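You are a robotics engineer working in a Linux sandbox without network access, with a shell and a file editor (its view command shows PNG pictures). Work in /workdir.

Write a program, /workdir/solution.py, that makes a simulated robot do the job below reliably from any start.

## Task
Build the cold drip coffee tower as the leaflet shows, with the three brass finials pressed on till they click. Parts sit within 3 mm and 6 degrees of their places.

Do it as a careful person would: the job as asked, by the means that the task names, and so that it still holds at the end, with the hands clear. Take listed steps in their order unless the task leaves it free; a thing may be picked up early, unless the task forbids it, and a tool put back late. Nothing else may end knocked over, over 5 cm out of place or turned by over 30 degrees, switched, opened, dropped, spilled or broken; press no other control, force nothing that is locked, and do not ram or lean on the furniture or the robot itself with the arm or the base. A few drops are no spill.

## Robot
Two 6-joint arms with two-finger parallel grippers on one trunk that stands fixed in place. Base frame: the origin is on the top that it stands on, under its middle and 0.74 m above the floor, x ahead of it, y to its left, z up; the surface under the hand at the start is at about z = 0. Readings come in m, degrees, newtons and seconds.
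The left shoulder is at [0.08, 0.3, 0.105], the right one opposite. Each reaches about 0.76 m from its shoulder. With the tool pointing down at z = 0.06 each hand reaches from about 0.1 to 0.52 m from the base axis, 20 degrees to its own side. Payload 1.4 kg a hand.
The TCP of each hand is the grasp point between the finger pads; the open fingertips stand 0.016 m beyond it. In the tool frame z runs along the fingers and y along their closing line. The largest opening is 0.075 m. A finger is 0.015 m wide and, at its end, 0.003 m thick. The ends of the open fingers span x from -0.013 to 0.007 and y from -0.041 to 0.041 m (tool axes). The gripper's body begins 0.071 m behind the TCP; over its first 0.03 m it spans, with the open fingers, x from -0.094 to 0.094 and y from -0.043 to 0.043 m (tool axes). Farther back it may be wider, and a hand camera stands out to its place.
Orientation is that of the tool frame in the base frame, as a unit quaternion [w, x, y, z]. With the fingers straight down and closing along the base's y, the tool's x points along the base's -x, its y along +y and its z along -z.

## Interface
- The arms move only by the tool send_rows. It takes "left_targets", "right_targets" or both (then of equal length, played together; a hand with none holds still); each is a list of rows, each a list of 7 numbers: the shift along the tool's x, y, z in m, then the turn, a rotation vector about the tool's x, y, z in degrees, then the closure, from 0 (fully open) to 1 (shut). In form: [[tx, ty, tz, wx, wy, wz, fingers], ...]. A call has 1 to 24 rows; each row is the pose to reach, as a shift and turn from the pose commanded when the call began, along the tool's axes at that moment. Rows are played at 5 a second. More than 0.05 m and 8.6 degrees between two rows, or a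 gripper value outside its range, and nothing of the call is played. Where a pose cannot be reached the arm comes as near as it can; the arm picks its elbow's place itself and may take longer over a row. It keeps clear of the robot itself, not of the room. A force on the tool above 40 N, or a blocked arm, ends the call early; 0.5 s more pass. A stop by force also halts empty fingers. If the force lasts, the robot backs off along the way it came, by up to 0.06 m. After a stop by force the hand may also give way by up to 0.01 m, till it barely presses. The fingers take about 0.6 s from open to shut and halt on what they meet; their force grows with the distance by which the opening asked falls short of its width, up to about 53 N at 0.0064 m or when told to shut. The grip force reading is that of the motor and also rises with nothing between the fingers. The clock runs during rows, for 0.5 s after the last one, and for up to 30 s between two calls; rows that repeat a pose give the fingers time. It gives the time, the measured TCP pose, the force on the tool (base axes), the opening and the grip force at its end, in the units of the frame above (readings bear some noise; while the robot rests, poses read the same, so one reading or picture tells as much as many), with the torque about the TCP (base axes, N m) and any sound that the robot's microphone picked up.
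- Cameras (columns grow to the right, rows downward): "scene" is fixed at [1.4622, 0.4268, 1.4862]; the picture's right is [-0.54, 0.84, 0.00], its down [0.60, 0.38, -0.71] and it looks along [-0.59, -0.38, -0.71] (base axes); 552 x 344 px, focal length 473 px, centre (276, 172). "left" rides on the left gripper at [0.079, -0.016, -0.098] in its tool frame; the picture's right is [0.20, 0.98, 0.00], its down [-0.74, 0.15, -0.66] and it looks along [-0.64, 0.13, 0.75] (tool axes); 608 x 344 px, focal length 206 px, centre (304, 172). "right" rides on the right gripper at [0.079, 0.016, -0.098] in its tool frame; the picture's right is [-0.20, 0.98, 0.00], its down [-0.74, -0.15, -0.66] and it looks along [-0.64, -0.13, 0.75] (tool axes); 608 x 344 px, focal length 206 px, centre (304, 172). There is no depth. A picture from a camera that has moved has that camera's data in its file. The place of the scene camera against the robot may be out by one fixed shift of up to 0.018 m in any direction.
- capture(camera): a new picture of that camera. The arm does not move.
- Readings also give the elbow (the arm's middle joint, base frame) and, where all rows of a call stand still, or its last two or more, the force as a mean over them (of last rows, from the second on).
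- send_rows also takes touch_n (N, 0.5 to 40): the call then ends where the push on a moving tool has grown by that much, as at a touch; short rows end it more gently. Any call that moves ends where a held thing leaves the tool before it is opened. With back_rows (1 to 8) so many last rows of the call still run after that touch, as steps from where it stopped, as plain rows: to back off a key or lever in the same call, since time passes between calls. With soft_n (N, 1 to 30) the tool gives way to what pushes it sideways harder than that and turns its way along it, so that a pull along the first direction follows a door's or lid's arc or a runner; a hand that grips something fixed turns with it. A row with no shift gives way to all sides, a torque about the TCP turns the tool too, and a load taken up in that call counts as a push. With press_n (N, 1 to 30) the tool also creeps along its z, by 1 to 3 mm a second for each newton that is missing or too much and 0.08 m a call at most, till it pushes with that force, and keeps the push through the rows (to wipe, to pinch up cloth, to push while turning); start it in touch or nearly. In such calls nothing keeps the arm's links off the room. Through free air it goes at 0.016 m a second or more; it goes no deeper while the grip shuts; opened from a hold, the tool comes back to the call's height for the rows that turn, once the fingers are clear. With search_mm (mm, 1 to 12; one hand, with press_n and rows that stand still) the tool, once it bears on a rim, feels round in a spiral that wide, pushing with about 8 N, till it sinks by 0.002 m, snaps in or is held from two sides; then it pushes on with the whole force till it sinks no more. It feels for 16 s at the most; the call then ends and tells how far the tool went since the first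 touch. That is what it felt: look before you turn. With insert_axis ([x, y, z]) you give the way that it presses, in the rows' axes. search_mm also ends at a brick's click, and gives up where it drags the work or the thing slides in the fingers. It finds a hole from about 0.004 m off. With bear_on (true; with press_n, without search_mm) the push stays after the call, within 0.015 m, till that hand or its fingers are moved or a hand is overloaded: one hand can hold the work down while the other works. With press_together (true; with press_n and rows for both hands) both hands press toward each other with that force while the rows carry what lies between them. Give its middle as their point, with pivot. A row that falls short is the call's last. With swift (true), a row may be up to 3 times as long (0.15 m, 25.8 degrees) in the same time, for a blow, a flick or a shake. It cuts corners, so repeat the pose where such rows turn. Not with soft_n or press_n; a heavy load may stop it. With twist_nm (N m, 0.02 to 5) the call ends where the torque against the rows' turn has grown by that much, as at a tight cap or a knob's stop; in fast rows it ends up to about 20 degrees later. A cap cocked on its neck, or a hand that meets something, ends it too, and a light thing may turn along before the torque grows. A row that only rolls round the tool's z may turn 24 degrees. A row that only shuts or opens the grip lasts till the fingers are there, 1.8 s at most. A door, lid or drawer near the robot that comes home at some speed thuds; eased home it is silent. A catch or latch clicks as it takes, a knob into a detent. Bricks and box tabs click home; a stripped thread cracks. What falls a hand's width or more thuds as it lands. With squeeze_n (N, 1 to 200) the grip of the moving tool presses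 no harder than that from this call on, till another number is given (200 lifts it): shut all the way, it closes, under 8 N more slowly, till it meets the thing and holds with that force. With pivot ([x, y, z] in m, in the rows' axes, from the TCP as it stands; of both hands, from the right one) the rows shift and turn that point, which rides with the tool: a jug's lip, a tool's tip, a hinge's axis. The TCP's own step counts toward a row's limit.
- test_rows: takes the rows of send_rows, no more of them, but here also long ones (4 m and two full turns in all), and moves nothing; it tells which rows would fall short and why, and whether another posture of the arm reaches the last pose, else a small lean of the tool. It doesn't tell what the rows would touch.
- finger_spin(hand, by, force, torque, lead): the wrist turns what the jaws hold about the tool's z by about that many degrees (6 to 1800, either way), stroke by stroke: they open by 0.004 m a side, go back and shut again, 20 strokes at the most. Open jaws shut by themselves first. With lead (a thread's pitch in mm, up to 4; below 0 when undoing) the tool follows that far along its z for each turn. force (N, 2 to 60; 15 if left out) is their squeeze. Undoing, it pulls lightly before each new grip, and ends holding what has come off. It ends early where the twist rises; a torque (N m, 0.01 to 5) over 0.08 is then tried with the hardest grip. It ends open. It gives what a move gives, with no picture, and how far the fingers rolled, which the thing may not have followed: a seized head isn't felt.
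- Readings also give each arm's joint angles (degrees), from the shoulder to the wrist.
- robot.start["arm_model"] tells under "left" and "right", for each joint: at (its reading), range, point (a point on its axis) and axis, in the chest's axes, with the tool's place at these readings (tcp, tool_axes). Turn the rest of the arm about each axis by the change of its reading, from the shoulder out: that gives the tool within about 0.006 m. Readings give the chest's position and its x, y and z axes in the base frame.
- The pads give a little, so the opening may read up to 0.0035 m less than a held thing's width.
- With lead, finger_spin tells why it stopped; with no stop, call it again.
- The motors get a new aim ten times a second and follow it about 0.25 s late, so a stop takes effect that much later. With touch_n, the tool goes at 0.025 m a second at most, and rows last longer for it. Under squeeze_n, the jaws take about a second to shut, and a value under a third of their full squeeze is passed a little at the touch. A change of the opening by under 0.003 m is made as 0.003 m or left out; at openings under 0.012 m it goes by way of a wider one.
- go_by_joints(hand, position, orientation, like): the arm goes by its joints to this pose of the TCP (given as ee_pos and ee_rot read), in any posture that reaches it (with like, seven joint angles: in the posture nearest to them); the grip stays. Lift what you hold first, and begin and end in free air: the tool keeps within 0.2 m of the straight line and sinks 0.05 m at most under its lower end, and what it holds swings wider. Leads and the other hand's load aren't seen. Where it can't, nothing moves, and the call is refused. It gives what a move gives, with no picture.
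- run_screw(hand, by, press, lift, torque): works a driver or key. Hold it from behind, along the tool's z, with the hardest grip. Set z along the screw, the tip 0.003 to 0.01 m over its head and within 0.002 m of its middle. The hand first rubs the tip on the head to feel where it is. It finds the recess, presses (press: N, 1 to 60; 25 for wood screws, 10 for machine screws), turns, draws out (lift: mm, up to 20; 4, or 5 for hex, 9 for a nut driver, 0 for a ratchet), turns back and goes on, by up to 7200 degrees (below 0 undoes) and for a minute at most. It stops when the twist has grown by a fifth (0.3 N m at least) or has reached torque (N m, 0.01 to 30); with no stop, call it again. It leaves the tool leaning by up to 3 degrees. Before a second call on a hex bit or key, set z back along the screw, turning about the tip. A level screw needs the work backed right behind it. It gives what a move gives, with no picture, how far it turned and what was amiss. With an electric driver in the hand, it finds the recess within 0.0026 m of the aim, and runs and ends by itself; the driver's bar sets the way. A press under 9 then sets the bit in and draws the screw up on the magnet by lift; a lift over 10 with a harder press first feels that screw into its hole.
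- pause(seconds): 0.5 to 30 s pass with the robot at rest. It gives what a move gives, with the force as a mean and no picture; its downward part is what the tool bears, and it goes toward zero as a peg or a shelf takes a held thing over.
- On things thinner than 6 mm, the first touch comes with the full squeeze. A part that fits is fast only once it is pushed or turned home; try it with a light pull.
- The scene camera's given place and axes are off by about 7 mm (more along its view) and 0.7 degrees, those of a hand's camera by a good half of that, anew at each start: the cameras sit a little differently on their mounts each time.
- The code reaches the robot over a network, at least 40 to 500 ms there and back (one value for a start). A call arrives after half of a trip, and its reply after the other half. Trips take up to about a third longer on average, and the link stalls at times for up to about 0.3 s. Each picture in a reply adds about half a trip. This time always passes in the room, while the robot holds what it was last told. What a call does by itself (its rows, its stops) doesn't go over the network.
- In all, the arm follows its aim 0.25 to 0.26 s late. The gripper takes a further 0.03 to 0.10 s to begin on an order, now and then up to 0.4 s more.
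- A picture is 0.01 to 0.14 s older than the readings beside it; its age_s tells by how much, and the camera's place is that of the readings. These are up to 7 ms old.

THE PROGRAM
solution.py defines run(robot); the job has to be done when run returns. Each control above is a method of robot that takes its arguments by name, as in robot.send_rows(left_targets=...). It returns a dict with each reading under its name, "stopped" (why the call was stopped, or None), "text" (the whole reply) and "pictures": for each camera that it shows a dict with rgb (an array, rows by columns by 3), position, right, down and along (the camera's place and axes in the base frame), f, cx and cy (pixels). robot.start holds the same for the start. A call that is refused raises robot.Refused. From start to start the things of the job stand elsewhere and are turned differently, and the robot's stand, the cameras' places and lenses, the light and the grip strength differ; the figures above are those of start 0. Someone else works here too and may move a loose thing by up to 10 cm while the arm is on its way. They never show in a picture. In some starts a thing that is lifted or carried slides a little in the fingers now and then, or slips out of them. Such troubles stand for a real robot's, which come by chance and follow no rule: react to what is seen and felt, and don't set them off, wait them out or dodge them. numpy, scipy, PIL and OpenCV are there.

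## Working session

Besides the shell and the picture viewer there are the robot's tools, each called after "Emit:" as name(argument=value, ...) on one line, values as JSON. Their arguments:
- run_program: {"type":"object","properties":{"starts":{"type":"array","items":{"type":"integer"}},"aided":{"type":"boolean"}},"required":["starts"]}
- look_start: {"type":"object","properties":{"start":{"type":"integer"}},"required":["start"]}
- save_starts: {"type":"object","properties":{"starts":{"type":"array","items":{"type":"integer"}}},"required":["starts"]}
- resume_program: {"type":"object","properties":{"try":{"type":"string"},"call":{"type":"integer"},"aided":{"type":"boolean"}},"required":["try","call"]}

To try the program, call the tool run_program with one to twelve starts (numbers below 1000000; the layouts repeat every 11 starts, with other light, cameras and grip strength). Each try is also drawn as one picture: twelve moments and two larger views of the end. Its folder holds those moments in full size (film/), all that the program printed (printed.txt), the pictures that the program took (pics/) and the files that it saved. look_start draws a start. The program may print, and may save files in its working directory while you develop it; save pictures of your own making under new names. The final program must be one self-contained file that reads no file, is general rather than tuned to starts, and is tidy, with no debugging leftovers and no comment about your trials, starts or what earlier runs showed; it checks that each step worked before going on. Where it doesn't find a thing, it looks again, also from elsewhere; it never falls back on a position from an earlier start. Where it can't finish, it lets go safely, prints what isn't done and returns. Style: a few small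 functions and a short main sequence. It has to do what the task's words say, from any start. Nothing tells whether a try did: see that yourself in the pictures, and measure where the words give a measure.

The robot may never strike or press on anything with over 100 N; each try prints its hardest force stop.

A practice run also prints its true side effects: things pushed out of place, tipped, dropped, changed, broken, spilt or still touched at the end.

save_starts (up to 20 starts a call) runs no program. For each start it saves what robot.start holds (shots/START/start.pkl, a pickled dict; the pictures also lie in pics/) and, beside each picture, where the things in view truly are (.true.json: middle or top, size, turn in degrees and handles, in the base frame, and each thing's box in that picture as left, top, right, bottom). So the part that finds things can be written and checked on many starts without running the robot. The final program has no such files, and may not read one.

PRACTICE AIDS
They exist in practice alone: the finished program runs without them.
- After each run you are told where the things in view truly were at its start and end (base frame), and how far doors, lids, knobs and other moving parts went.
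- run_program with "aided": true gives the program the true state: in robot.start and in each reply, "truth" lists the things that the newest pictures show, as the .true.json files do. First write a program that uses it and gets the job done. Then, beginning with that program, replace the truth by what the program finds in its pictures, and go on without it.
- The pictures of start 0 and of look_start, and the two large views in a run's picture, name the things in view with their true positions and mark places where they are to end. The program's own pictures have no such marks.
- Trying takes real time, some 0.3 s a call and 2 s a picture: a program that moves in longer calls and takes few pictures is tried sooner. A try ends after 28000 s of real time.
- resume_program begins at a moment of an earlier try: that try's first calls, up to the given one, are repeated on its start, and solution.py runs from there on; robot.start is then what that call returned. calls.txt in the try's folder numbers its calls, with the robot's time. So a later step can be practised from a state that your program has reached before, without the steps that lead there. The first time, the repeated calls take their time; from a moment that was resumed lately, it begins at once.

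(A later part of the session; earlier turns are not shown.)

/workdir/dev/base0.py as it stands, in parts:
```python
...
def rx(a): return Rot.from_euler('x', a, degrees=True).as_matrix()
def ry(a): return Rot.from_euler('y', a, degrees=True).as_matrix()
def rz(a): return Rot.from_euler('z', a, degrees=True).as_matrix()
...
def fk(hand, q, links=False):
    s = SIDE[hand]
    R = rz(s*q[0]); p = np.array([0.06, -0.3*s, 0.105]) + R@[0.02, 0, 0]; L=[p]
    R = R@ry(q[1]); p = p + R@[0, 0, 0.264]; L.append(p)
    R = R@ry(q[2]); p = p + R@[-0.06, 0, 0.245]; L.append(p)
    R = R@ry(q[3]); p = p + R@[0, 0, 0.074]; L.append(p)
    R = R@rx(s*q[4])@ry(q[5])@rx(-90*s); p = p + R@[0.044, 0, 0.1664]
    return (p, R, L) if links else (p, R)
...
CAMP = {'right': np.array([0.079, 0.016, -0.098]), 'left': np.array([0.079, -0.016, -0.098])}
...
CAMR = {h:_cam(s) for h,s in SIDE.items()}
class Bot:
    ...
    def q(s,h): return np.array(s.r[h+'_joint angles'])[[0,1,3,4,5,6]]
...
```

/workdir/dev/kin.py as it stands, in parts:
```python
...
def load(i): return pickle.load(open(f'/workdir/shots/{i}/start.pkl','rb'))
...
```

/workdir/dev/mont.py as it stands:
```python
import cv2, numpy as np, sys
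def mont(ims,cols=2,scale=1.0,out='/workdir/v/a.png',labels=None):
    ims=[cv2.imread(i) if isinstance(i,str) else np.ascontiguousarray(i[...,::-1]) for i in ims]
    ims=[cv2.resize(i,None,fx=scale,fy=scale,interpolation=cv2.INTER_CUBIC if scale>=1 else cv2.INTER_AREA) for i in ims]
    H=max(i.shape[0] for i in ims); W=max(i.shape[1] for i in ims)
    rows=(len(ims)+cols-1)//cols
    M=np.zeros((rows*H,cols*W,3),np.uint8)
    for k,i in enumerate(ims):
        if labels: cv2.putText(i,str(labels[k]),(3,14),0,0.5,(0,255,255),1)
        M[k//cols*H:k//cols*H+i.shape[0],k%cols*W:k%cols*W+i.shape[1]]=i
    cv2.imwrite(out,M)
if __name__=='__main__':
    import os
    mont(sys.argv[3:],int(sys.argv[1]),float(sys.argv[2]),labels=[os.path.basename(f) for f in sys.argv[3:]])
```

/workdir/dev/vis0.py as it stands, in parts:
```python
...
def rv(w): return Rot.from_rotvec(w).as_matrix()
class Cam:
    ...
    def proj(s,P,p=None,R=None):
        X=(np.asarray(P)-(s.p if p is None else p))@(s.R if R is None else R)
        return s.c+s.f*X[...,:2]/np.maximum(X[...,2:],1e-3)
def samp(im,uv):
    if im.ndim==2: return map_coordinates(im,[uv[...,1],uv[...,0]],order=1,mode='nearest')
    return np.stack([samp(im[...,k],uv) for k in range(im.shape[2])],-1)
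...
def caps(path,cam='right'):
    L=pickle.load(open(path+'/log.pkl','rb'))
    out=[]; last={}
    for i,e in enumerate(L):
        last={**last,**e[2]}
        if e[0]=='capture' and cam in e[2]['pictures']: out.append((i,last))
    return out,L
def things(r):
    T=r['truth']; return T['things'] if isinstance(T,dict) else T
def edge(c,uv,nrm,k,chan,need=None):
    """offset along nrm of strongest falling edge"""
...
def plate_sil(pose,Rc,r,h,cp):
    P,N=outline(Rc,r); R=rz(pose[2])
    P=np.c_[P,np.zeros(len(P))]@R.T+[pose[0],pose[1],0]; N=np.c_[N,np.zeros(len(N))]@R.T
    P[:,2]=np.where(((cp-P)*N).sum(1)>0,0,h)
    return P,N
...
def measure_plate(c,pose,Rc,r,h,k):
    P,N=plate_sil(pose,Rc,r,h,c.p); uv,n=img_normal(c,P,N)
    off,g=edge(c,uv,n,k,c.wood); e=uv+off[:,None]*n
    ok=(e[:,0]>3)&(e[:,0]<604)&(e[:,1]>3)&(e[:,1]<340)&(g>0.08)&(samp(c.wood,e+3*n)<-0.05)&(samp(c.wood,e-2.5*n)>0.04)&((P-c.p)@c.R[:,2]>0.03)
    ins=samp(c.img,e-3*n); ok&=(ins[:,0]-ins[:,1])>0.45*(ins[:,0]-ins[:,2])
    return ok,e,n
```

Emit:
run_program(starts=[0,4,8], aided=true)

```text
start 0: the program ran to its end; ended at 108 s after 163 calls; force stops 0; side effects: none; picture: runs/005_start0/film.png
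truly, at the start (base frame, m): tower base middle [0.26, -0.222, 0.012], turned 88.0 degrees; drip dish middle [0.482, -0.194, 0.008], turned 124.0 degrees; small carafe middle [0.336, -0.058, 0.044], turned 60.0 degrees; white funnel middle [0.221, -0.066, 0.012], turned 111.0 degrees; pale post middle [0.345, -0.621, 0.091], turned 77.0 degrees; dark post middle [0.334, -0.67, 0.091], turned 77.0 degrees; pale post middle [0.297, -0.61, 0.091], turned 77.0 degrees; dark post middle [0.285, -0.659, 0.091], turned 77.0 degrees; pale post middle [0.248, -0.599, 0.091], turned 77.0 degrees; dark post middle [0.237, -0.647, 0.091], turned 77.0 degrees; tower shelf middle [0.448, -0.403, 0.006], turned 79.0 degrees; tower shelf middle [0.228, -0.442, 0.006], turned 87.0 degrees; coffee cylinder middle [0.463, -0.049, 0.048], turned 75.0 degrees; steel filter middle [0.334, 0.062, 0.031], turned 105.0 degrees; red spreader middle [0.189, 0.04, 0.01], turned 107.0 degrees; water globe middle [0.433, 0.149, 0.049], turned 73.0 degrees
truly, at the end (base frame, m): tower base middle [0.26, -0.222, 0.012], turned 88.0 degrees; drip dish middle [0.482, -0.194, 0.008], turned 124.0 degrees; small carafe middle [0.336, -0.058, 0.044], turned 60.0 degrees; white funnel middle [0.221, -0.066, 0.012], turned 111.0 degrees; pale post middle [0.345, -0.621, 0.091], turned 77.0 degrees; dark post middle [0.334, -0.67, 0.091], turned 77.0 degrees; pale post middle [0.297, -0.61, 0.091], turned 77.0 degrees; dark post middle [0.285, -0.659, 0.091], turned 77.0 degrees; pale post middle [0.248, -0.599, 0.091], turned 77.0 degrees; tower shelf middle [0.448, -0.403, 0.006], turned 79.0 degrees; tower shelf middle [0.228, -0.442, 0.006], turned 87.0 degrees; coffee cylinder middle [0.463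, -0.049, 0.048], turned 75.0 degrees; steel filter middle [0.334, 0.062, 0.031], turned 105.0 degrees; red spreader middle [0.189, 0.04, 0.01], turned 107.0 degrees; water globe middle [0.433, 0.149, 0.049], turned 73.0 degrees; globe lid middle [0.225, 0.161, 0.009], turned 119.0 degrees

start 4: the program ran to its end; ended at 130 s after 163 calls; force stops 0; side effects: none; picture: runs/005_start4/film.png
truly, at the start (base frame, m): tower base middle [0.253, -0.288, 0.012], turned 87.0 degrees; drip dish middle [0.451, -0.189, 0.008], turned 92.0 degrees; small carafe middle [0.277, -0.106, 0.044], turned 70.0 degrees; white funnel middle [0.159, -0.109, 0.012], turned 74.0 degrees; pale post middle [0.243, -0.641, 0.091], turned 96.0 degrees; dark post middle [0.248, -0.691, 0.091], turned 96.0 degrees; pale post middle [0.193, -0.646, 0.091], turned 96.0 degrees; dark post middle [0.198, -0.696, 0.091], turned 96.0 degrees; pale post middle [0.144, -0.651, 0.091], turned 96.0 degrees; dark post middle [0.148, -0.701, 0.091], turned 96.0 degrees; tower shelf middle [0.397, -0.514, 0.006], turned 84.0 degrees; tower shelf middle [0.19, -0.507, 0.006], turned 91.0 degrees; coffee cylinder middle [0.443, -0.058, 0.048], turned 75.0 degrees; steel filter middle [0.297, 0.019, 0.031], turned 65.0 degrees; red spreader middle [0.191, 0.018, 0.01], turned 71.0 degrees; water globe middle [0.408, 0.143, 0.049], turned 69.0 degrees
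truly, at the end (base frame, m): tower base middle [0.253, -0.288, 0.012], turned 87.0 degrees; drip dish middle [0.451, -0.189, 0.008], turned 92.0 degrees; small carafe middle [0.365, -0.102, 0.044], turned 72.0 degrees; white funnel middle [0.159, -0.109, 0.012], turned 74.0 degrees; pale post middle [0.243, -0.641, 0.091], turned 96.0 degrees; dark post middle [0.248, -0.691, 0.091], turned 96.0 degrees; pale post middle [0.193, -0.646, 0.091], turned 96.0 degrees; dark post middle [0.198, -0.696, 0.091], turned 96.0 degrees; pale post middle [0.144, -0.651, 0.091], turned 96.0 degrees; dark post middle [0.148, -0.701, 0.091], turned 96.0 degrees; tower shelf middle [0.397, -0.514, 0.006], turned 84.0 degrees; tower shelf middle [0.19, -0.507, 0.006], turned 91.0 degrees; coffee cylinder middle [0.443, -0.058, 0.048], turned 75.0 degrees; steel filter middle [0.297, 0.019, 0.031], turned 65.0 degrees; red spreader middle [0.191, 0.018, 0.01], turned 71.0 degrees; water globe middle [0.408, 0.143, 0.049], turned 69.0 degrees

start 8: the program ran to its end; ended at 121 s after 163 calls; force stops 0; side effects: none; picture: runs/005_start8/film.png
truly, at the start (base frame, m): tower base middle [0.245, -0.266, 0.012], turned 95.0 degrees; drip dish middle [0.429, -0.214, 0.008], turned 107.0 degrees; small carafe middle [0.274, -0.114, 0.044], turned 106.0 degrees; white funnel middle [0.111, -0.158, 0.012], turned 81.0 degrees; pale post middle [0.354, -0.635, 0.091], turned 78.0 degrees; dark post middle [0.344, -0.684, 0.091], turned 78.0 degrees; pale post middle [0.305, -0.625, 0.091], turned 78.0 degrees; dark post middle [0.295, -0.673, 0.091], turned 78.0 degrees; pale post middle [0.257, -0.614, 0.091], turned 78.0 degrees; dark post middle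 [0.246, -0.663, 0.091], turned 78.0 degrees; tower shelf middle [0.42, -0.451, 0.006], turned 91.0 degrees; tower shelf middle [0.182, -0.468, 0.006], turned 99.0 degrees; coffee cylinder middle [0.435, -0.042, 0.048], turned 94.0 degrees; steel filter middle [0.319, 0.009, 0.031], turned 86.0 degrees; red spreader middle [0.102, -0.073, 0.01], turned 100.0 degrees; water globe middle [0.373, 0.141, 0.049], turned 112.0 degrees
truly, at the end (base frame, m): tower base middle [0.245, -0.266, 0.012], turned 95.0 degrees; drip dish middle [0.429, -0.214, 0.008], turned 107.0 degrees; small carafe middle [0.274, -0.114, 0.044], turned 106.0 degrees; white funnel middle [0.111, -0.158, 0.012], turned 81.0 degrees; pale post middle [0.354, -0.635, 0.091], turned 78.0 degrees; dark post middle [0.344, -0.684, 0.091], turned 78.0 degrees; pale post middle [0.305, -0.625, 0.091], turned 78.0 degrees; dark post middle [0.295, -0.673, 0.091], turned 78.0 degrees; pale post middle [0.257, -0.614, 0.091], turned 78.0 degrees; dark post middle [0.246, -0.663, 0.091], turned 78.0 degrees; tower shelf middle [0.42, -0.451, 0.006], turned 91.0 degrees; tower shelf middle [0.182, -0.468, 0.006], turned 99.0 degrees; coffee cylinder middle [0.435, -0.042, 0.048], turned 94.0 degrees; steel filter middle [0.319, 0.009, 0.031], turned 86.0 degrees; red spreader middle [0.102, -0.073, 0.01], turned 100.0 degrees; water globe middle [0.373, 0.141, 0.049], turned 112.0 degrees
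```

```bash
cd /workdir; cat > dev/a4.py <<'EOF'
from vis0 import *
import sys
run=sys.argv[1]
C,L=caps(run)
PL=[]
for t in things(L[0][2]):
    if 'tower' in t['name']:
        R=rz(t['yaw']+90); c=np.array(t['centre'])+R@[-0.0167,0,0]
        PL.append([np.array([c[0],c[1],t['yaw']+90]),0 if 'base' in t['name'] else 1,t['size'][2]])
G=np.array([0.068,0.028,0.021])
def jac(f,x,e=1e-6):
    r=f(x); return r,np.stack([(f(x+e*d)-r)/e for d in np.eye(len(x))],1)
cams=[]
for i,r in C:
    c=Cam(r['pictures']['right']); c.r=r; c.i=i; c.p0=c.p.copy(); c.R0=c.R.copy(); x=np.zeros(6)
    for k in (25,25,16,10,6,4,3):
        M=[measure_plate(c,p,G[0],G[1+ty],h,k) for p,ty,h in PL]
        P=np.concatenate([plate_sil(pp,G[0],G[1+ty],h,c.p)[0][m[0]] for (pp,ty,h),m in zip(PL,M)]); e=np.concatenate([m[1][m[0]] for m in M]); n=np.concatenate([m[2][m[0]] for m in M])
        def res(x): return ((c.proj(P,c.p0+x[:3],rv(x[3:])@c.R0)-e)*n).sum(1)
        for it in range(4):
            rs,J=jac(res,x); w=1/(1+(rs/max(0.5,k/4))**2); pr=1/np.r_[[0.01]*3,[0.07]*3]**2
            x=x-np.linalg.solve(J.T@(J*w[:,None])+np.diag(pr),J.T@(w*rs)+pr*x)
        c.p=c.p0+x[:3]; c.R=rv(x[3:])@c.R0
    if len(rs)>55 and np.median(abs(rs))<0.5: cams.append(c)
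print(len(cams),len(C))
P0=np.array([p[0] for p in PL]); g=np.zeros(17)
for it in range(6):
    if it<2: M=[[measure_plate(c,p,G[0],G[1+ty],h,2) for p,ty,h in PL] for c in cams]
    pr=1/np.r_[1e-6,0.001,0.001,0.05,0.05,np.tile([0.0004,0.0004,0.005],3),1,3,3]**2*0.04
    H=np.diag(pr); b=pr*g; keep=[]; al=[]
    for j,c in enumerate(cams):
        def res(x):
            gg=G+x[:3]; pl=P0+x[5:14].reshape(3,3)*[1,1,57.3]; out=[]
            for pp,(_,ty,h),(ok,e,n) in zip(pl,PL,M[j]):
                uv=c.proj(plate_sil(pp,gg[0],gg[1+ty],h,c.p)[0][ok],c.p+x[17:20],rv(x[20:])@c.R)-c.c
                uv=c.c+x[15:17]+uv*(1+x[3]+x[4]*(uv**2).sum(1,keepdims=True)/c.f**2)
                out.append(((uv-e[ok])*n[ok]).sum(1)+x[14])
            return np.concatenate(out)
        rs,J=jac(res,np.r_[g,np.zeros(6)]); w=1/(1+(rs/0.4)**2); A=J.T@(J*w[:,None]); bb=J.T@(w*rs)
        Di=np.linalg.inv(A[17:,17:]+np.eye(6)*1e-3); H+=A[:17,:17]-A[:17,17:]@Di@A[17:,:17]; b+=bb[:17]-A[:17,17:]@Di@bb[17:]; keep.append((Di,A[17:,:17],bb[17:])); al.append(rs); c.cov=Di*0.04
    dg=-np.linalg.solve(H,b); g+=dg
    for c,(Di,B,bb) in zip(cams,keep):
        d=-Di@(bb+B@dg); c.p=c.p+d[:3]; c.R=rv(d[3:])@c.R
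    print(G+g[:3],'f,k1',g[3:5],'bias',g[14],'c',g[15:],np.median(abs(np.concatenate(al))))
print(g[5:14])
D=[dict(i=c.i,q=np.array(c.r['right_joint angles'])[[0,1,3,4,5,6]],p=c.p,R=c.R,p0=c.p0,R0=c.R0,cov=c.cov,tp=np.array(c.r['right_ee_pos']),tR=Rot.from_quat(c.r['right_ee_rot'],scalar_first=True).as_matrix()) for c in cams]
pickle.dump(D,open(run+'/cal.pkl','wb'))
EOF
for s in 0 4 8; do python3 dev/a4.py runs/005_start$s; done
```

```text
61 74
[0.068  0.029  0.0222] f,k1 [0.0059 0.0025] bias -0.9028004162652089 c [-0.2089  1.008 ] 0.346462473262159
[0.068  0.0292 0.0225] f,k1 [0.0071 0.003 ] bias -0.8978737613942602 c [-0.1116  0.8979] 0.1447142991566328
[0.068  0.0294 0.0226] f,k1 [0.0077 0.003 ] bias -0.8965922054810401 c [-0.0796  0.9903] 0.1300396789915228
[0.068  0.0294 0.0226] f,k1 [0.008  0.0028] bias -0.8941487266691298 c [-0.0545  1.0902] 0.12844577316579742
[0.068  0.0294 0.0227] f,k1 [0.0082 0.0026] bias -0.8921054264963236 c [-0.0346  1.1726] 0.12840239057078362
[0.068  0.0294 0.0227] f,k1 [0.0083 0.0025] bias -0.8907698561232352 c [-0.0193  1.2342] 0.12844657997235953
[-0.0009  0.0026  0.0024  0.0027 -0.0011  0.0015 -0.0019 -0.0015  0.0054]
67 74
[0.068  0.0287 0.0221] f,k1 [0.0032 0.0007] bias -1.0088899706403465 c [-0.307  -0.8666] 0.27538962661524935
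[0.068  0.0288 0.0224] f,k1 [ 0.0052 -0.0001] bias -1.1466700897671962 c [-0.3763 -0.355 ] 0.14206566077305377
[0.068  0.0289 0.0225] f,k1 [0.0063 0.0003] bias -1.1732251939488076 c [-0.4463 -0.429 ] 0.11293114009569938
[0.068  0.0289 0.0225] f,k1 [0.007  0.0006] bias -1.1772992221496643 c [-0.4913 -0.4872] 0.11107000452368876
[0.068  0.0289 0.0225] f,k1 [0.0074 0.0008] bias -1.1773907024701125 c [-0.5119 -0.5273] 0.10994123638832376
[0.068  0.0289 0.0225] f,k1 [0.0076 0.0009] bias -1.177187134484181 c [-0.5213 -0.5571] 0.1098006971787745
[-0.0004  0.002   0.0087  0.0018 -0.0013 -0.0029 -0.0014 -0.0007  0.0009]
57 74
[0.068  0.0288 0.0218] f,k1 [-0.0047  0.0017] bias -0.7490513979582255 c [-0.821 -1.458] 0.3536880016251971
[0.068  0.029  0.0223] f,k1 [-0.007  -0.0001] bias -0.9771351265081216 c [-0.9776 -1.6387] 0.1841554974074427
[0.068  0.0292 0.0225] f,k1 [-0.0079 -0.0001] bias -1.0701888108806439 c [-1.006 -1.906] 0.14065141987866653
[0.068  0.0293 0.0226] f,k1 [-0.0085  0.    ] bias -1.1113747166248422 c [-1.0325 -2.1186] 0.13550668226082957
[0.068  0.0294 0.0226] f,k1 [-0.0088  0.0001] bias -1.1269124835299476 c [-1.0536 -2.2277] 0.13433796549509308
[0.068  0.0294 0.0227] f,k1 [-0.0089  0.0001] bias -1.1321652522686843 c [-1.0671 -2.276 ] 0.13265563571498162
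[-0.0005  0.0016 -0.0022  0.003  -0.0007  0.007  -0.0025 -0.0009 -0.0017]
```

```bash
cd /workdir; cat > dev/a5.py <<'EOF'
from vis0 import *
from mont import mont
ims=[]
for s,n in ((0,5),(4,5),(8,5)):
    C,L=caps(f'runs/005_start{s}')
    im=C[n][1]['pictures']['right']['rgb']
    ims.append(im)
mont(ims,1,1.5)
im=cv2.imread('runs/004_start0/pics/020_right.png')[...,::-1].astype(int)
print(im[108:112,248:262].mean(0).T)
print(im[108:112,352:368].mean(0).T)
print(im[182:196,300:302].mean(1).T)
EOF
python3 dev/a5.py; sed -i 's/off,g=edge(c,uv,n,k,c.wood); e=uv+off\[:,None\]\*n/off,g=edge(c,uv,n,k,c.wood); e=uv+off[:,None]*n; e=e+edge(c,e,n,1.5,c.img[...,0]-c.img[...,2])[0][:,None]*n/' dev/vis0.py;  sed -i 's/pr=1\/np.r_\[1e-6,0.001,0.001,0.05,0.05,np.tile(\[0.0004,0.0004,0.005\],3),1,3,3\]/pr=1\/np.r_[0.003,0.003,0.003,0.05,0.05,np.tile([0.0002,0.0002,0.005],3),1,3,3]/' dev/a4.py; for s in 0 4 8; do python3 dev/a4.py runs/005_start$s | tail -2; done
```

```text
[[ 93.25  90.    92.5  102.   116.75 146.   149.   149.   148.75 147.25 146.25 146.25 150.   148.  ]
 [104.   100.75  99.25  96.75  95.25 114.25 113.25 114.   113.25 110.75 110.75 110.5  113.5  111.75]
 [113.   110.25 106.5   97.25  83.5   92.5   89.25  89.25  89.    86.    85.75  84.75  87.5   86.5 ]]
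[[107.25 107.25 107.5  109.5  109.25 110.25 109.   110.75 111.75 114.5  116.   118.75 119.75 118.5  120.75 114.25]
 [ 76.5   76.    76.75  78.5   78.    79.    77.75  77.75  78.5   80.25  80.75  84.25  84.5   84.25  87.25  84.  ]
 [ 55.    55.    55.    55.25  56.25  57.25  55.25  55.5   55.75  58.    58.5   61.25  61.75  60.75  63.25  61.75]]
[[ 93.5  91.   81.   96.   86.5  90.   88.5  91.5  95.   96.   98.5 102.  104.  104. ]
 [ 68.   68.   65.5  96.   97.  103.5 105.  106.5 112.5 112.  115.5 119.  121.  120.5]
 [ 51.   52.5  59.5 101.5 108.  115.5 119.  120.5 125.5 128.5 132.5 135.  137.  137. ]]
[0.0671 0.0283 0.0217] f,k1 [0.0034 0.0042] bias -0.34898844980135435 c [-0.3462 -1.1373] 0.12516236143771253
[ 0.0001 -0.0001  0.0028  0.0004  0.0001  0.0021 -0.0005  0.      0.0047]
[0.067  0.0278 0.0217] f,k1 [0.0074 0.0024] bias -0.48829230558826614 c [-0.1733  0.2345] 0.102019725992197
[ 0.      0.0002  0.0116  0.0002 -0.0001 -0.001  -0.0002 -0.      0.0019]
[0.0668 0.0282 0.0217] f,k1 [-0.0054  0.0026] bias -0.34145358026187456 c [-1.2733 -3.0582] 0.12601369061432127
[ 0.0003 -0.0006 -0.0008  0.0008  0.0004  0.0074 -0.0011  0.0002  0.0014]
```

View /workdir/v/a.png

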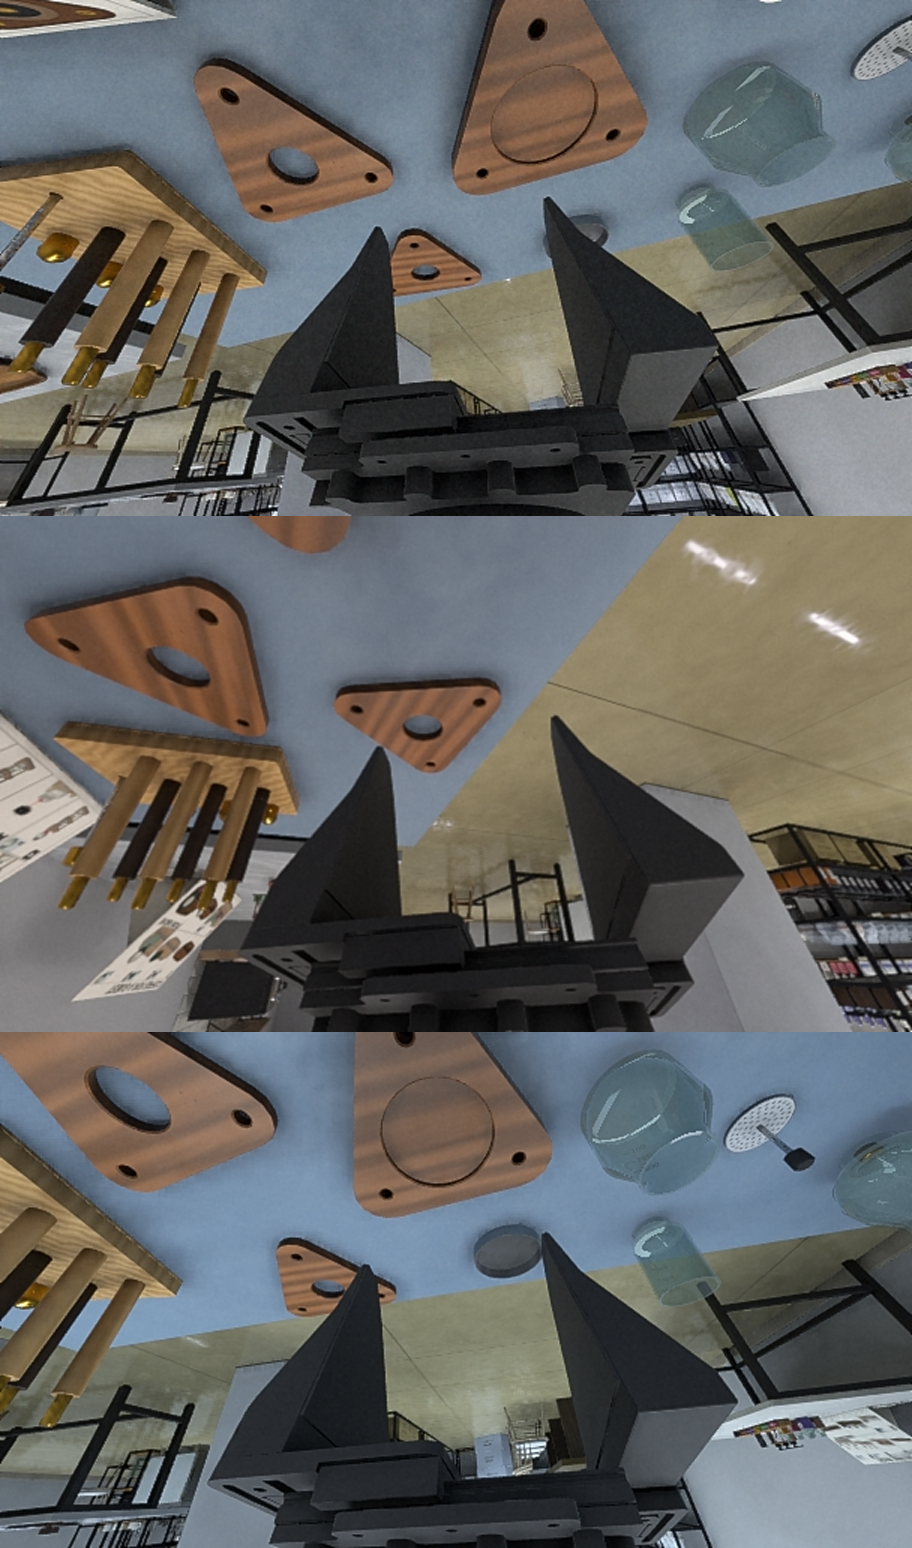

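```bash
cd /workdir; python3 - <<'EOF'
s=open('dev/vis0.py').read()
s=s.replace("e=e+edge(c,e,n,1.5,c.img[...,0]-c.img[...,2])[0][:,None]*n","e=e+fine(c,e,n)[:,None]*n")
s+='''
def fine(c,uv,nrm):
    s=np.arange(-3,3.01,0.5)
    pr=samp(c.img,uv[:,None]+s[None,:,None]*nrm[:,None])
    d=pr[:,:2].mean(1)-pr[:,-2:].mean(1); pr=(pr*d[:,None]).sum(2)
    g=pr[:,:-2]-pr[:,2:]; ss=s[1:-1]
    g=np.maximum(g-0.4*g.max(1,keepdims=True),0)+1e-9
    return (g*ss).sum(1)/g.sum(1)
'''
open('dev/vis0.py','w').write(s)
EOF
for s in 0 4 8; do python3 dev/a4.py runs/005_start$s | tail -2; done
cat > dev/a6.py <<'EOF'
from vis0 import *
import sys
def frames(q,s=1):
    R=rz(s*q[0]); O=[np.array([0.06,-0.3*s,0.105])]; A=[np.array([0,0,s*1.])]; p=O[0]+R@[0.02,0,0]
    for j,l in ((1,[0,0,0.264]),(2,[-0.06,0,0.245]),(3,[0,0,0.074])):
        O.append(p); A.append(R[:,1]); R=R@ry(q[j]); p=p+R@l
    O.append(p); A.append(s*R[:,0]); R=R@rx(s*q[4]); O.append(p); A.append(R[:,1]); R=R@ry(q[5])@rx(-90*s)
    return np.array(O),np.array(A),p+R@[0.044,0,0.1664],R
if __name__=='__main__':
  for run in sys.argv[1:]:
    D=pickle.load(open(run+'/cal.pkl','rb'))
    def res(x):
        out=[]
        for d in D:
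            p,R=fk('right',d['q']+x[:6]); pc=p+R@(CAMP['right']+x[6:9]); Rc=R@rv(x[9:12])@CAMR['right']
            out.append(np.r_[(d['p']-pc)*1000,Rot.from_matrix(d['R']@Rc.T).as_rotvec(degrees=True)*3])
        return np.r_[np.concatenate(out),x[9:12]*100]
    s=least_squares(res,np.zeros(12),loss='soft_l1'); x=s.x
    r=s.fun[:-3].reshape(-1,6)/[1,1,1,3,3,3]
    print(run,x[:6],x[6:9]*1000,np.degrees(x[9:]),'\n rms',np.sqrt((r**2).mean(0)))
    if run==sys.argv[1]:
      for d in D:
        f=lambda e:(lambda p,R:np.r_[(d['p']-p-R@(CAMP['right']+x[6:9]))*1000,Rot.from_matrix(d['R']@(R@rv(x[9:12])@CAMR['right']).T).as_rotvec(degrees=True)*3])(*fk('right',d['q']+e))
        e=least_squares(f,np.zeros(6)).x
        print(d['i'],np.round(d['q']),np.round(e,2),np.round(np.sqrt(np.diag(d['cov']))[:3]*1000,1))
EOF
python3 dev/a6.py runs/005_start{0,4,8}
```

```text
[0.0672 0.0284 0.0216] f,k1 [-0.001  0.001] bias -0.21341957879203524 c [-0.4014 -1.1426] 0.08840215205541249
[ 0.0001 -0.0001  0.0017  0.0002  0.0001  0.002  -0.0003  0.      0.0029]
[0.0671 0.0278 0.0216] f,k1 [0.0027 0.0021] bias -0.27774252979490005 c [-0.731 -0.974] 0.07778698293226138
[-0.      0.0002  0.009   0.0002 -0.0002 -0.0021 -0.0001 -0.0001  0.    ]
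[0.0667 0.0277 0.0215] f,k1 [-0.0066  0.0011] bias 0.04154958798433 c [-1.207  -2.2147] 0.1053675303344738
[ 0.0003 -0.0007 -0.003   0.0007  0.0005  0.0081 -0.0011  0.0002  0.0007]
runs/005_start0 [ 0.2057  0.4977  0.6424  2.5506 -0.1286  0.4205] [-7.1752  2.8716 -3.7601] [ 0.3847  0.3025 -0.0001] 
 rms [3.1381 7.068  2.9154 0.2473 0.1932 0.1902]
3 [-30. -22. 110.  74.  92.   0.] [ 0.67  0.34  0.7   2.77 -0.27  0.72] [0.3 0.3 0.2]
5 [-40. -37. 117.  82.  82.  -9.] [ 1.15 -0.18  1.44  2.35  0.08  1.51] [0.2 0.3 0.2]
7 [-18. -51. 125.  82.  80.  -5.] [-2.12 -0.5   1.89  2.   -0.92 -1.66] [0.2 0.3 0.2]
9 [ -5. -26. 112.  79.  95.   4.] [-1.28  0.57  0.66  2.47 -0.65 -0.88] [0.2 0.2 0.1]
11 [-15. -31. 114.  84.  88.  -6.] [-1.11  0.58  0.69  2.46 -0.43 -0.93] [0.2 0.3 0.2]
13 [  2. -31. 114.  78.  90.   9.] [-2.    0.56  1.1   2.3  -0.7  -1.4 ] [0.2 0.2 0.1]
15 [  8. -42. 120.  78.  84.  -2.] [-4.81  0.66  1.43  2.29 -1.63 -4.02] [0.2 0.2 0.2]
17 [ 13. -24. 110.  78.  92.  10.] [-2.57  0.57  0.8   2.4  -0.77 -2.18] [0.3 0.3 0.2]
20 [ 13. -24. 109.  78.  92.  10.] [-2.32  0.35  0.92  2.44 -0.65 -2.05] [0.3 0.3 0.2]
23 [ 13. -24. 110.  78.  92.  10.] [-2.73  0.27  0.96  2.39 -0.82 -2.28] [0.3 0.3 0.2]
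25 [ 20. -38. 121.  73.  95.  24.] [-3.22 -0.13  1.55  2.07 -1.35 -2.64] [0.3 0.3 0.2]
27 [ 16. -19. 106.  75.  99.  28.] [-1.13  0.3   0.94  2.36 -0.53 -1.  ] [0.2 0.2 0.2]
29 [-5.  3. 96. 80. 92. 45.] [ 1.07  0.66 -0.63  3.31 -0.02  1.21] [0.2 0.2 0.3]
31 [-16.   0.  95.  72. 101.  38.] [ 1.18  0.54  0.18  3.07 -0.36  1.18] [0.2 0.3 0.2]
33 [-18.   1.  96.  68.  98.  39.] [ 1.26  0.48  0.24  3.02 -0.15  1.27] [0.2 0.3 0.2]
35 [ -8.   0.  86.  80. 100.  46.] [ 0.76  0.56  0.3   2.99 -0.34  1.03] [0.4 0.4 0.4]
37 [-8.  4. 91. 78. 95. 47.] [ 0.79  0.74 -0.47  3.39 -0.14  1.25] [0.2 0.2 0.3]
39 [ -9.  10.  87.  70. 105.  46.] [ 1.09  0.98 -0.34  3.33 -0.09  1.15] [0.2 0.3 0.2]
42 [ -9.  10.  87.  70. 105.  46.] [ 1.1   1.   -0.38  3.43 -0.06  1.2 ] [0.2 0.3 0.2]
45 [-10.  10.  87.  70. 105.  45.] [ 0.79  1.01 -0.42  3.36 -0.22  1.09] [0.2 0.3 0.2]
47 [-8.  8. 86. 83. 93. 51.] [ 1.16  0.89 -0.91  3.67 -0.11  1.37] [0.2 0.3 0.3]
49 [  9.  20.  74.  75. 109.  70.] [ 0.56  1.58 -1.19  3.51 -0.1   0.81] [0.3 0.1 0.2]
51 [ 17.   6.  90.  78. 112.  60.] [-0.01  0.92 -0.05  2.9  -0.13  0.36] [0.1 0.1 0.3]
53 [  8.   1.  95.  72. 108.  55.] [ 0.55  0.94  0.    2.89 -0.05  0.68] [0.2 0.1 0.3]
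55 [ -3.  -4. 102.  60. 109.  49.] [ 0.99  0.89  0.41  2.64 -0.12  0.98] [0.2 0.2 0.2]
57 [20. -2. 97. 84. 94. 66.] [ 0.11  0.9  -0.3   2.95  0.37  0.59] [0.2 0.2 0.2]
59 [ 12. -17. 110.  79. 102.  48.] [ 0.29  0.55  0.45  2.62 -0.15  0.44] [0.2 0.1 0.2]
61 [  1. -26. 110.  83. 113.  63.] [ 1.87  0.73  0.94  2.62 -0.06  2.05] [0.2 0.2 0.3]
64 [  0. -26. 110.  83. 113.  63.] [2.08 0.75 0.92 2.61 0.08 2.17] [0.2 0.2 0.3]
67 [  0. -26. 110.  83. 113.  63.] [ 1.76  0.67  0.95  2.68 -0.07  2.07] [0.2 0.2 0.3]
69 [ 10. -28. 112.  76. 120.  72.] [1.16 0.79 1.47 1.94 0.06 1.41] [0.3 0.3 0.4]
71 [ 28. -25. 104.  83. 124.  63.] [-0.78 -0.25  2.1   1.31 -0.42 -0.82] [0.3 0.3 0.3]
73 [ 39. -31. 117.  78. 127.  63.] [-1.74 -0.62  2.3   0.65 -0.47 -1.97] [0.3 0.2 0.2]
75 [ 38. -35. 120.  83. 113.  78.] [-0.85  0.15  1.63  1.62 -0.02 -0.72] [0.2 0.2 0.2]
77 [ 75.  -5.  98.  78. 123.  81.] [-1.36 -1.25  3.02  1.26  0.07 -1.51] [0.4 0.2 0.3]
79 [ 55.   6.  88.  74. 124.  85.] [ 0.92  0.99 -0.13  3.11  0.37  0.47] [0.3 0.2 0.3]
81 [ 58.  10.  76.  77. 119.  73.] [-1.15 -0.5   2.6   1.5  -0.2  -1.06] [0.3 0.3 0.3]
83 [ 45.  23.  71.  79. 110.  65.] [ 0.44  0.86 -1.22  4.07  0.19  0.41] [0.3 0.2 0.3]
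86 [ 45.  23.  71.  79. 110.  65.] [-0.    0.72 -0.18  3.31  0.03 -0.05] [0.3 0.3 0.3]
89 [ 44.  22.  71.  79. 110.  65.] [ 0.14  0.68 -0.72  3.77  0.1   0.18] [0.3 0.2 0.3]
91 [ 35.  16.  80.  77. 112.  71.] [-0.18  0.7   0.34  2.7  -0.03 -0.28] [0.2 0.2 0.2]
93 [ 46.   6.  92.  69. 115.  66.] [-1.17  0.11  1.62  1.84 -0.18 -1.02] [0.2 0.2 0.2]
95 [ 48.  11.  82.  74. 102.  50.] [-1.52 -0.5   1.73  2.44 -0.04 -1.12] [0.3 0.3 0.2]
97 [ 52.   7.  82.  80. 103.  44.] [-1.9  -0.72  1.96  2.32 -0.24 -1.5 ] [0.2 0.2 0.2]
99 [37. 13. 82. 79. 98. 43.] [-1.16  0.08  0.62  2.89  0.08 -0.98] [0.2 0.1 0.2]
101 [41. 11. 85. 79. 96. 32.] [-2.   -0.15  0.9   2.86  0.02 -1.49] [0.2 0.2 0.2]
103 [39.  4. 96. 81. 90. 53.] [-1.14  0.41  0.02  3.31  0.28 -0.83] [0.3 0.1 0.3]
105 [ 59. -20. 102.  81. 102.  47.] [-3.17 -1.14  2.3   2.28 -0.82 -2.86] [0.2 0.2 0.3]
108 [ 60. -20. 102.  80. 102.  47.] [-3.   -1.19  2.37  2.24 -0.72 -2.89] [0.2 0.2 0.3]
111 [ 59. -20. 102.  80. 102.  47.] [-3.36 -1.23  2.32  2.32 -0.92 -2.92] [0.2 0.2 0.3]
113 [ 44. -46. 115.  79. 102.  24.] [-8.74 -2.12  2.46  1.54 -4.62 -7.55] [0.2 0.2 0.2]
115 [ 53. -38. 122.  78. 112.  36.] [-5.7  -1.71  2.24  1.06 -1.74 -5.75] [0.2 0.2 0.2]
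117 [ 69. -32. 113.  75. 110.  33.] [-5.98 -2.04  2.74  1.55 -2.22 -5.46] [0.3 0.4 0.4]
119 [ 68.  -2.  93.  81. 108.  48.] [-2.46 -1.56  2.73  2.06 -0.18 -2.28] [0.2 0.2 0.3]
121 [ 45.   6.  80.  83. 118.  88.] [ 0.82  0.96 -0.47  3.3   0.16  0.49] [0.3 0.1 0.3]
123 [ 20.  -4. 102.  78. 120.  73.] [0.61 1.11 0.33 2.45 0.01 0.57] [0.2 0.1 0.2]
125 [-18. -38. 114.  83. 101.  40.] [ 3.49 -0.22  1.71  2.57  0.74  3.41] [0.3 0.3 0.3]
127 [-40. -43. 121.  79.  92.  19.] [ 5.18 -1.39  1.75  2.86  1.53  5.26] [0.3 0.3 0.3]
130 [-41. -43. 121.  79.  92.  19.] [ 5.22 -1.42  1.75  2.86  1.59  5.08] [0.2 0.3 0.3]
133 [-41. -43. 121.  78.  92.  20.] [ 4.95 -0.86  1.84  2.8   1.48  5.02] [0.2 0.3 0.3]
135 [-37.  -7. 104.  81.  90.  -4.] [ 0.38  0.51 -0.2   3.35 -0.68  0.55] [0.3 0.4 0.2]
137 [-20. -30. 118.  77.  87. -28.] [-1.99  1.33  0.32  2.32 -0.71 -1.44] [0.2 0.2 0.2]
139 [-16. -21. 109.  76.  78. -48.] [-2.26  2.35 -0.46  2.58 -0.64 -1.92] [0.2 0.3 0.2]
141 [-15.  -5.  91.  83.  73. -66.] [-1.58  3.37 -2.17  3.6  -0.23 -1.52] [0.3 0.3 0.3]
143 [-44. -34. 116.  77.  74. -46.] [ 0.23  1.09  1.04  1.96 -0.16  0.37] [0.2 0.3 0.2]
145 [ 14. -17. 105.  82.  81. -26.] [-3.73  1.59 -0.12  3.02 -0.48 -3.33] [0.2 0.3 0.2]
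147 [-29.   4.  92.  77.  96.  38.] [ 1.92  0.31 -0.03  3.58 -0.25  2.09] [0.2 0.4 0.2]
149 [-24.  13.  83.  79.  94.  40.] [ 1.4   0.62 -0.64  3.65 -0.14  1.83] [0.3 0.4 0.2]
152 [-23.  13.  83.  79.  94.  41.] [ 1.71  0.67 -0.59  3.71 -0.03  1.97] [0.3 0.4 0.2]
155 [-24.  14.  82.  79.  94.  40.] [ 1.37  0.75 -0.61  3.71 -0.15  1.81] [0.2 0.4 0.2]
157 [-24.  14.  82.  79.  94.  40.] [ 1.37  0.68 -0.63  3.75 -0.15  1.8 ] [0.2 0.4 0.2]
159 [-24.  14.  83.  79.  94.  40.] [ 1.43  0.56 -0.51  3.64 -0.1   1.84] [0.2 0.4 0.2]
161 [-24.  14.  83.  79.  94.  40.] [ 1.4   0.64 -0.56  3.71 -0.13  1.84] [0.2 0.4 0.2]
163 [-24.  14.  82.  79.  94.  40.] [ 1.43  0.63 -0.56  3.72 -0.11  1.85] [0.3 0.4 0.2]
runs/005_start4 [ 0.1774  0.5961  0.0345  1.7916 -0.568   1.4835] [-1.342  -0.6394  1.2184] [ 0.6079 -0.1347  0.0002] 
 rms [2.7424 3.3251 3.549  0.7739 0.3708 0.2338]
runs/005_start8 [-0.0035  0.1036  1.5166 -0.1186 -0.4956  1.0807] [-5.5593  1.574   0.5826] [0.3505 0.4766 0.0001] 
 rms [2.8371 2.8866 2.4569 0.4197 0.3216 0.3743]
```

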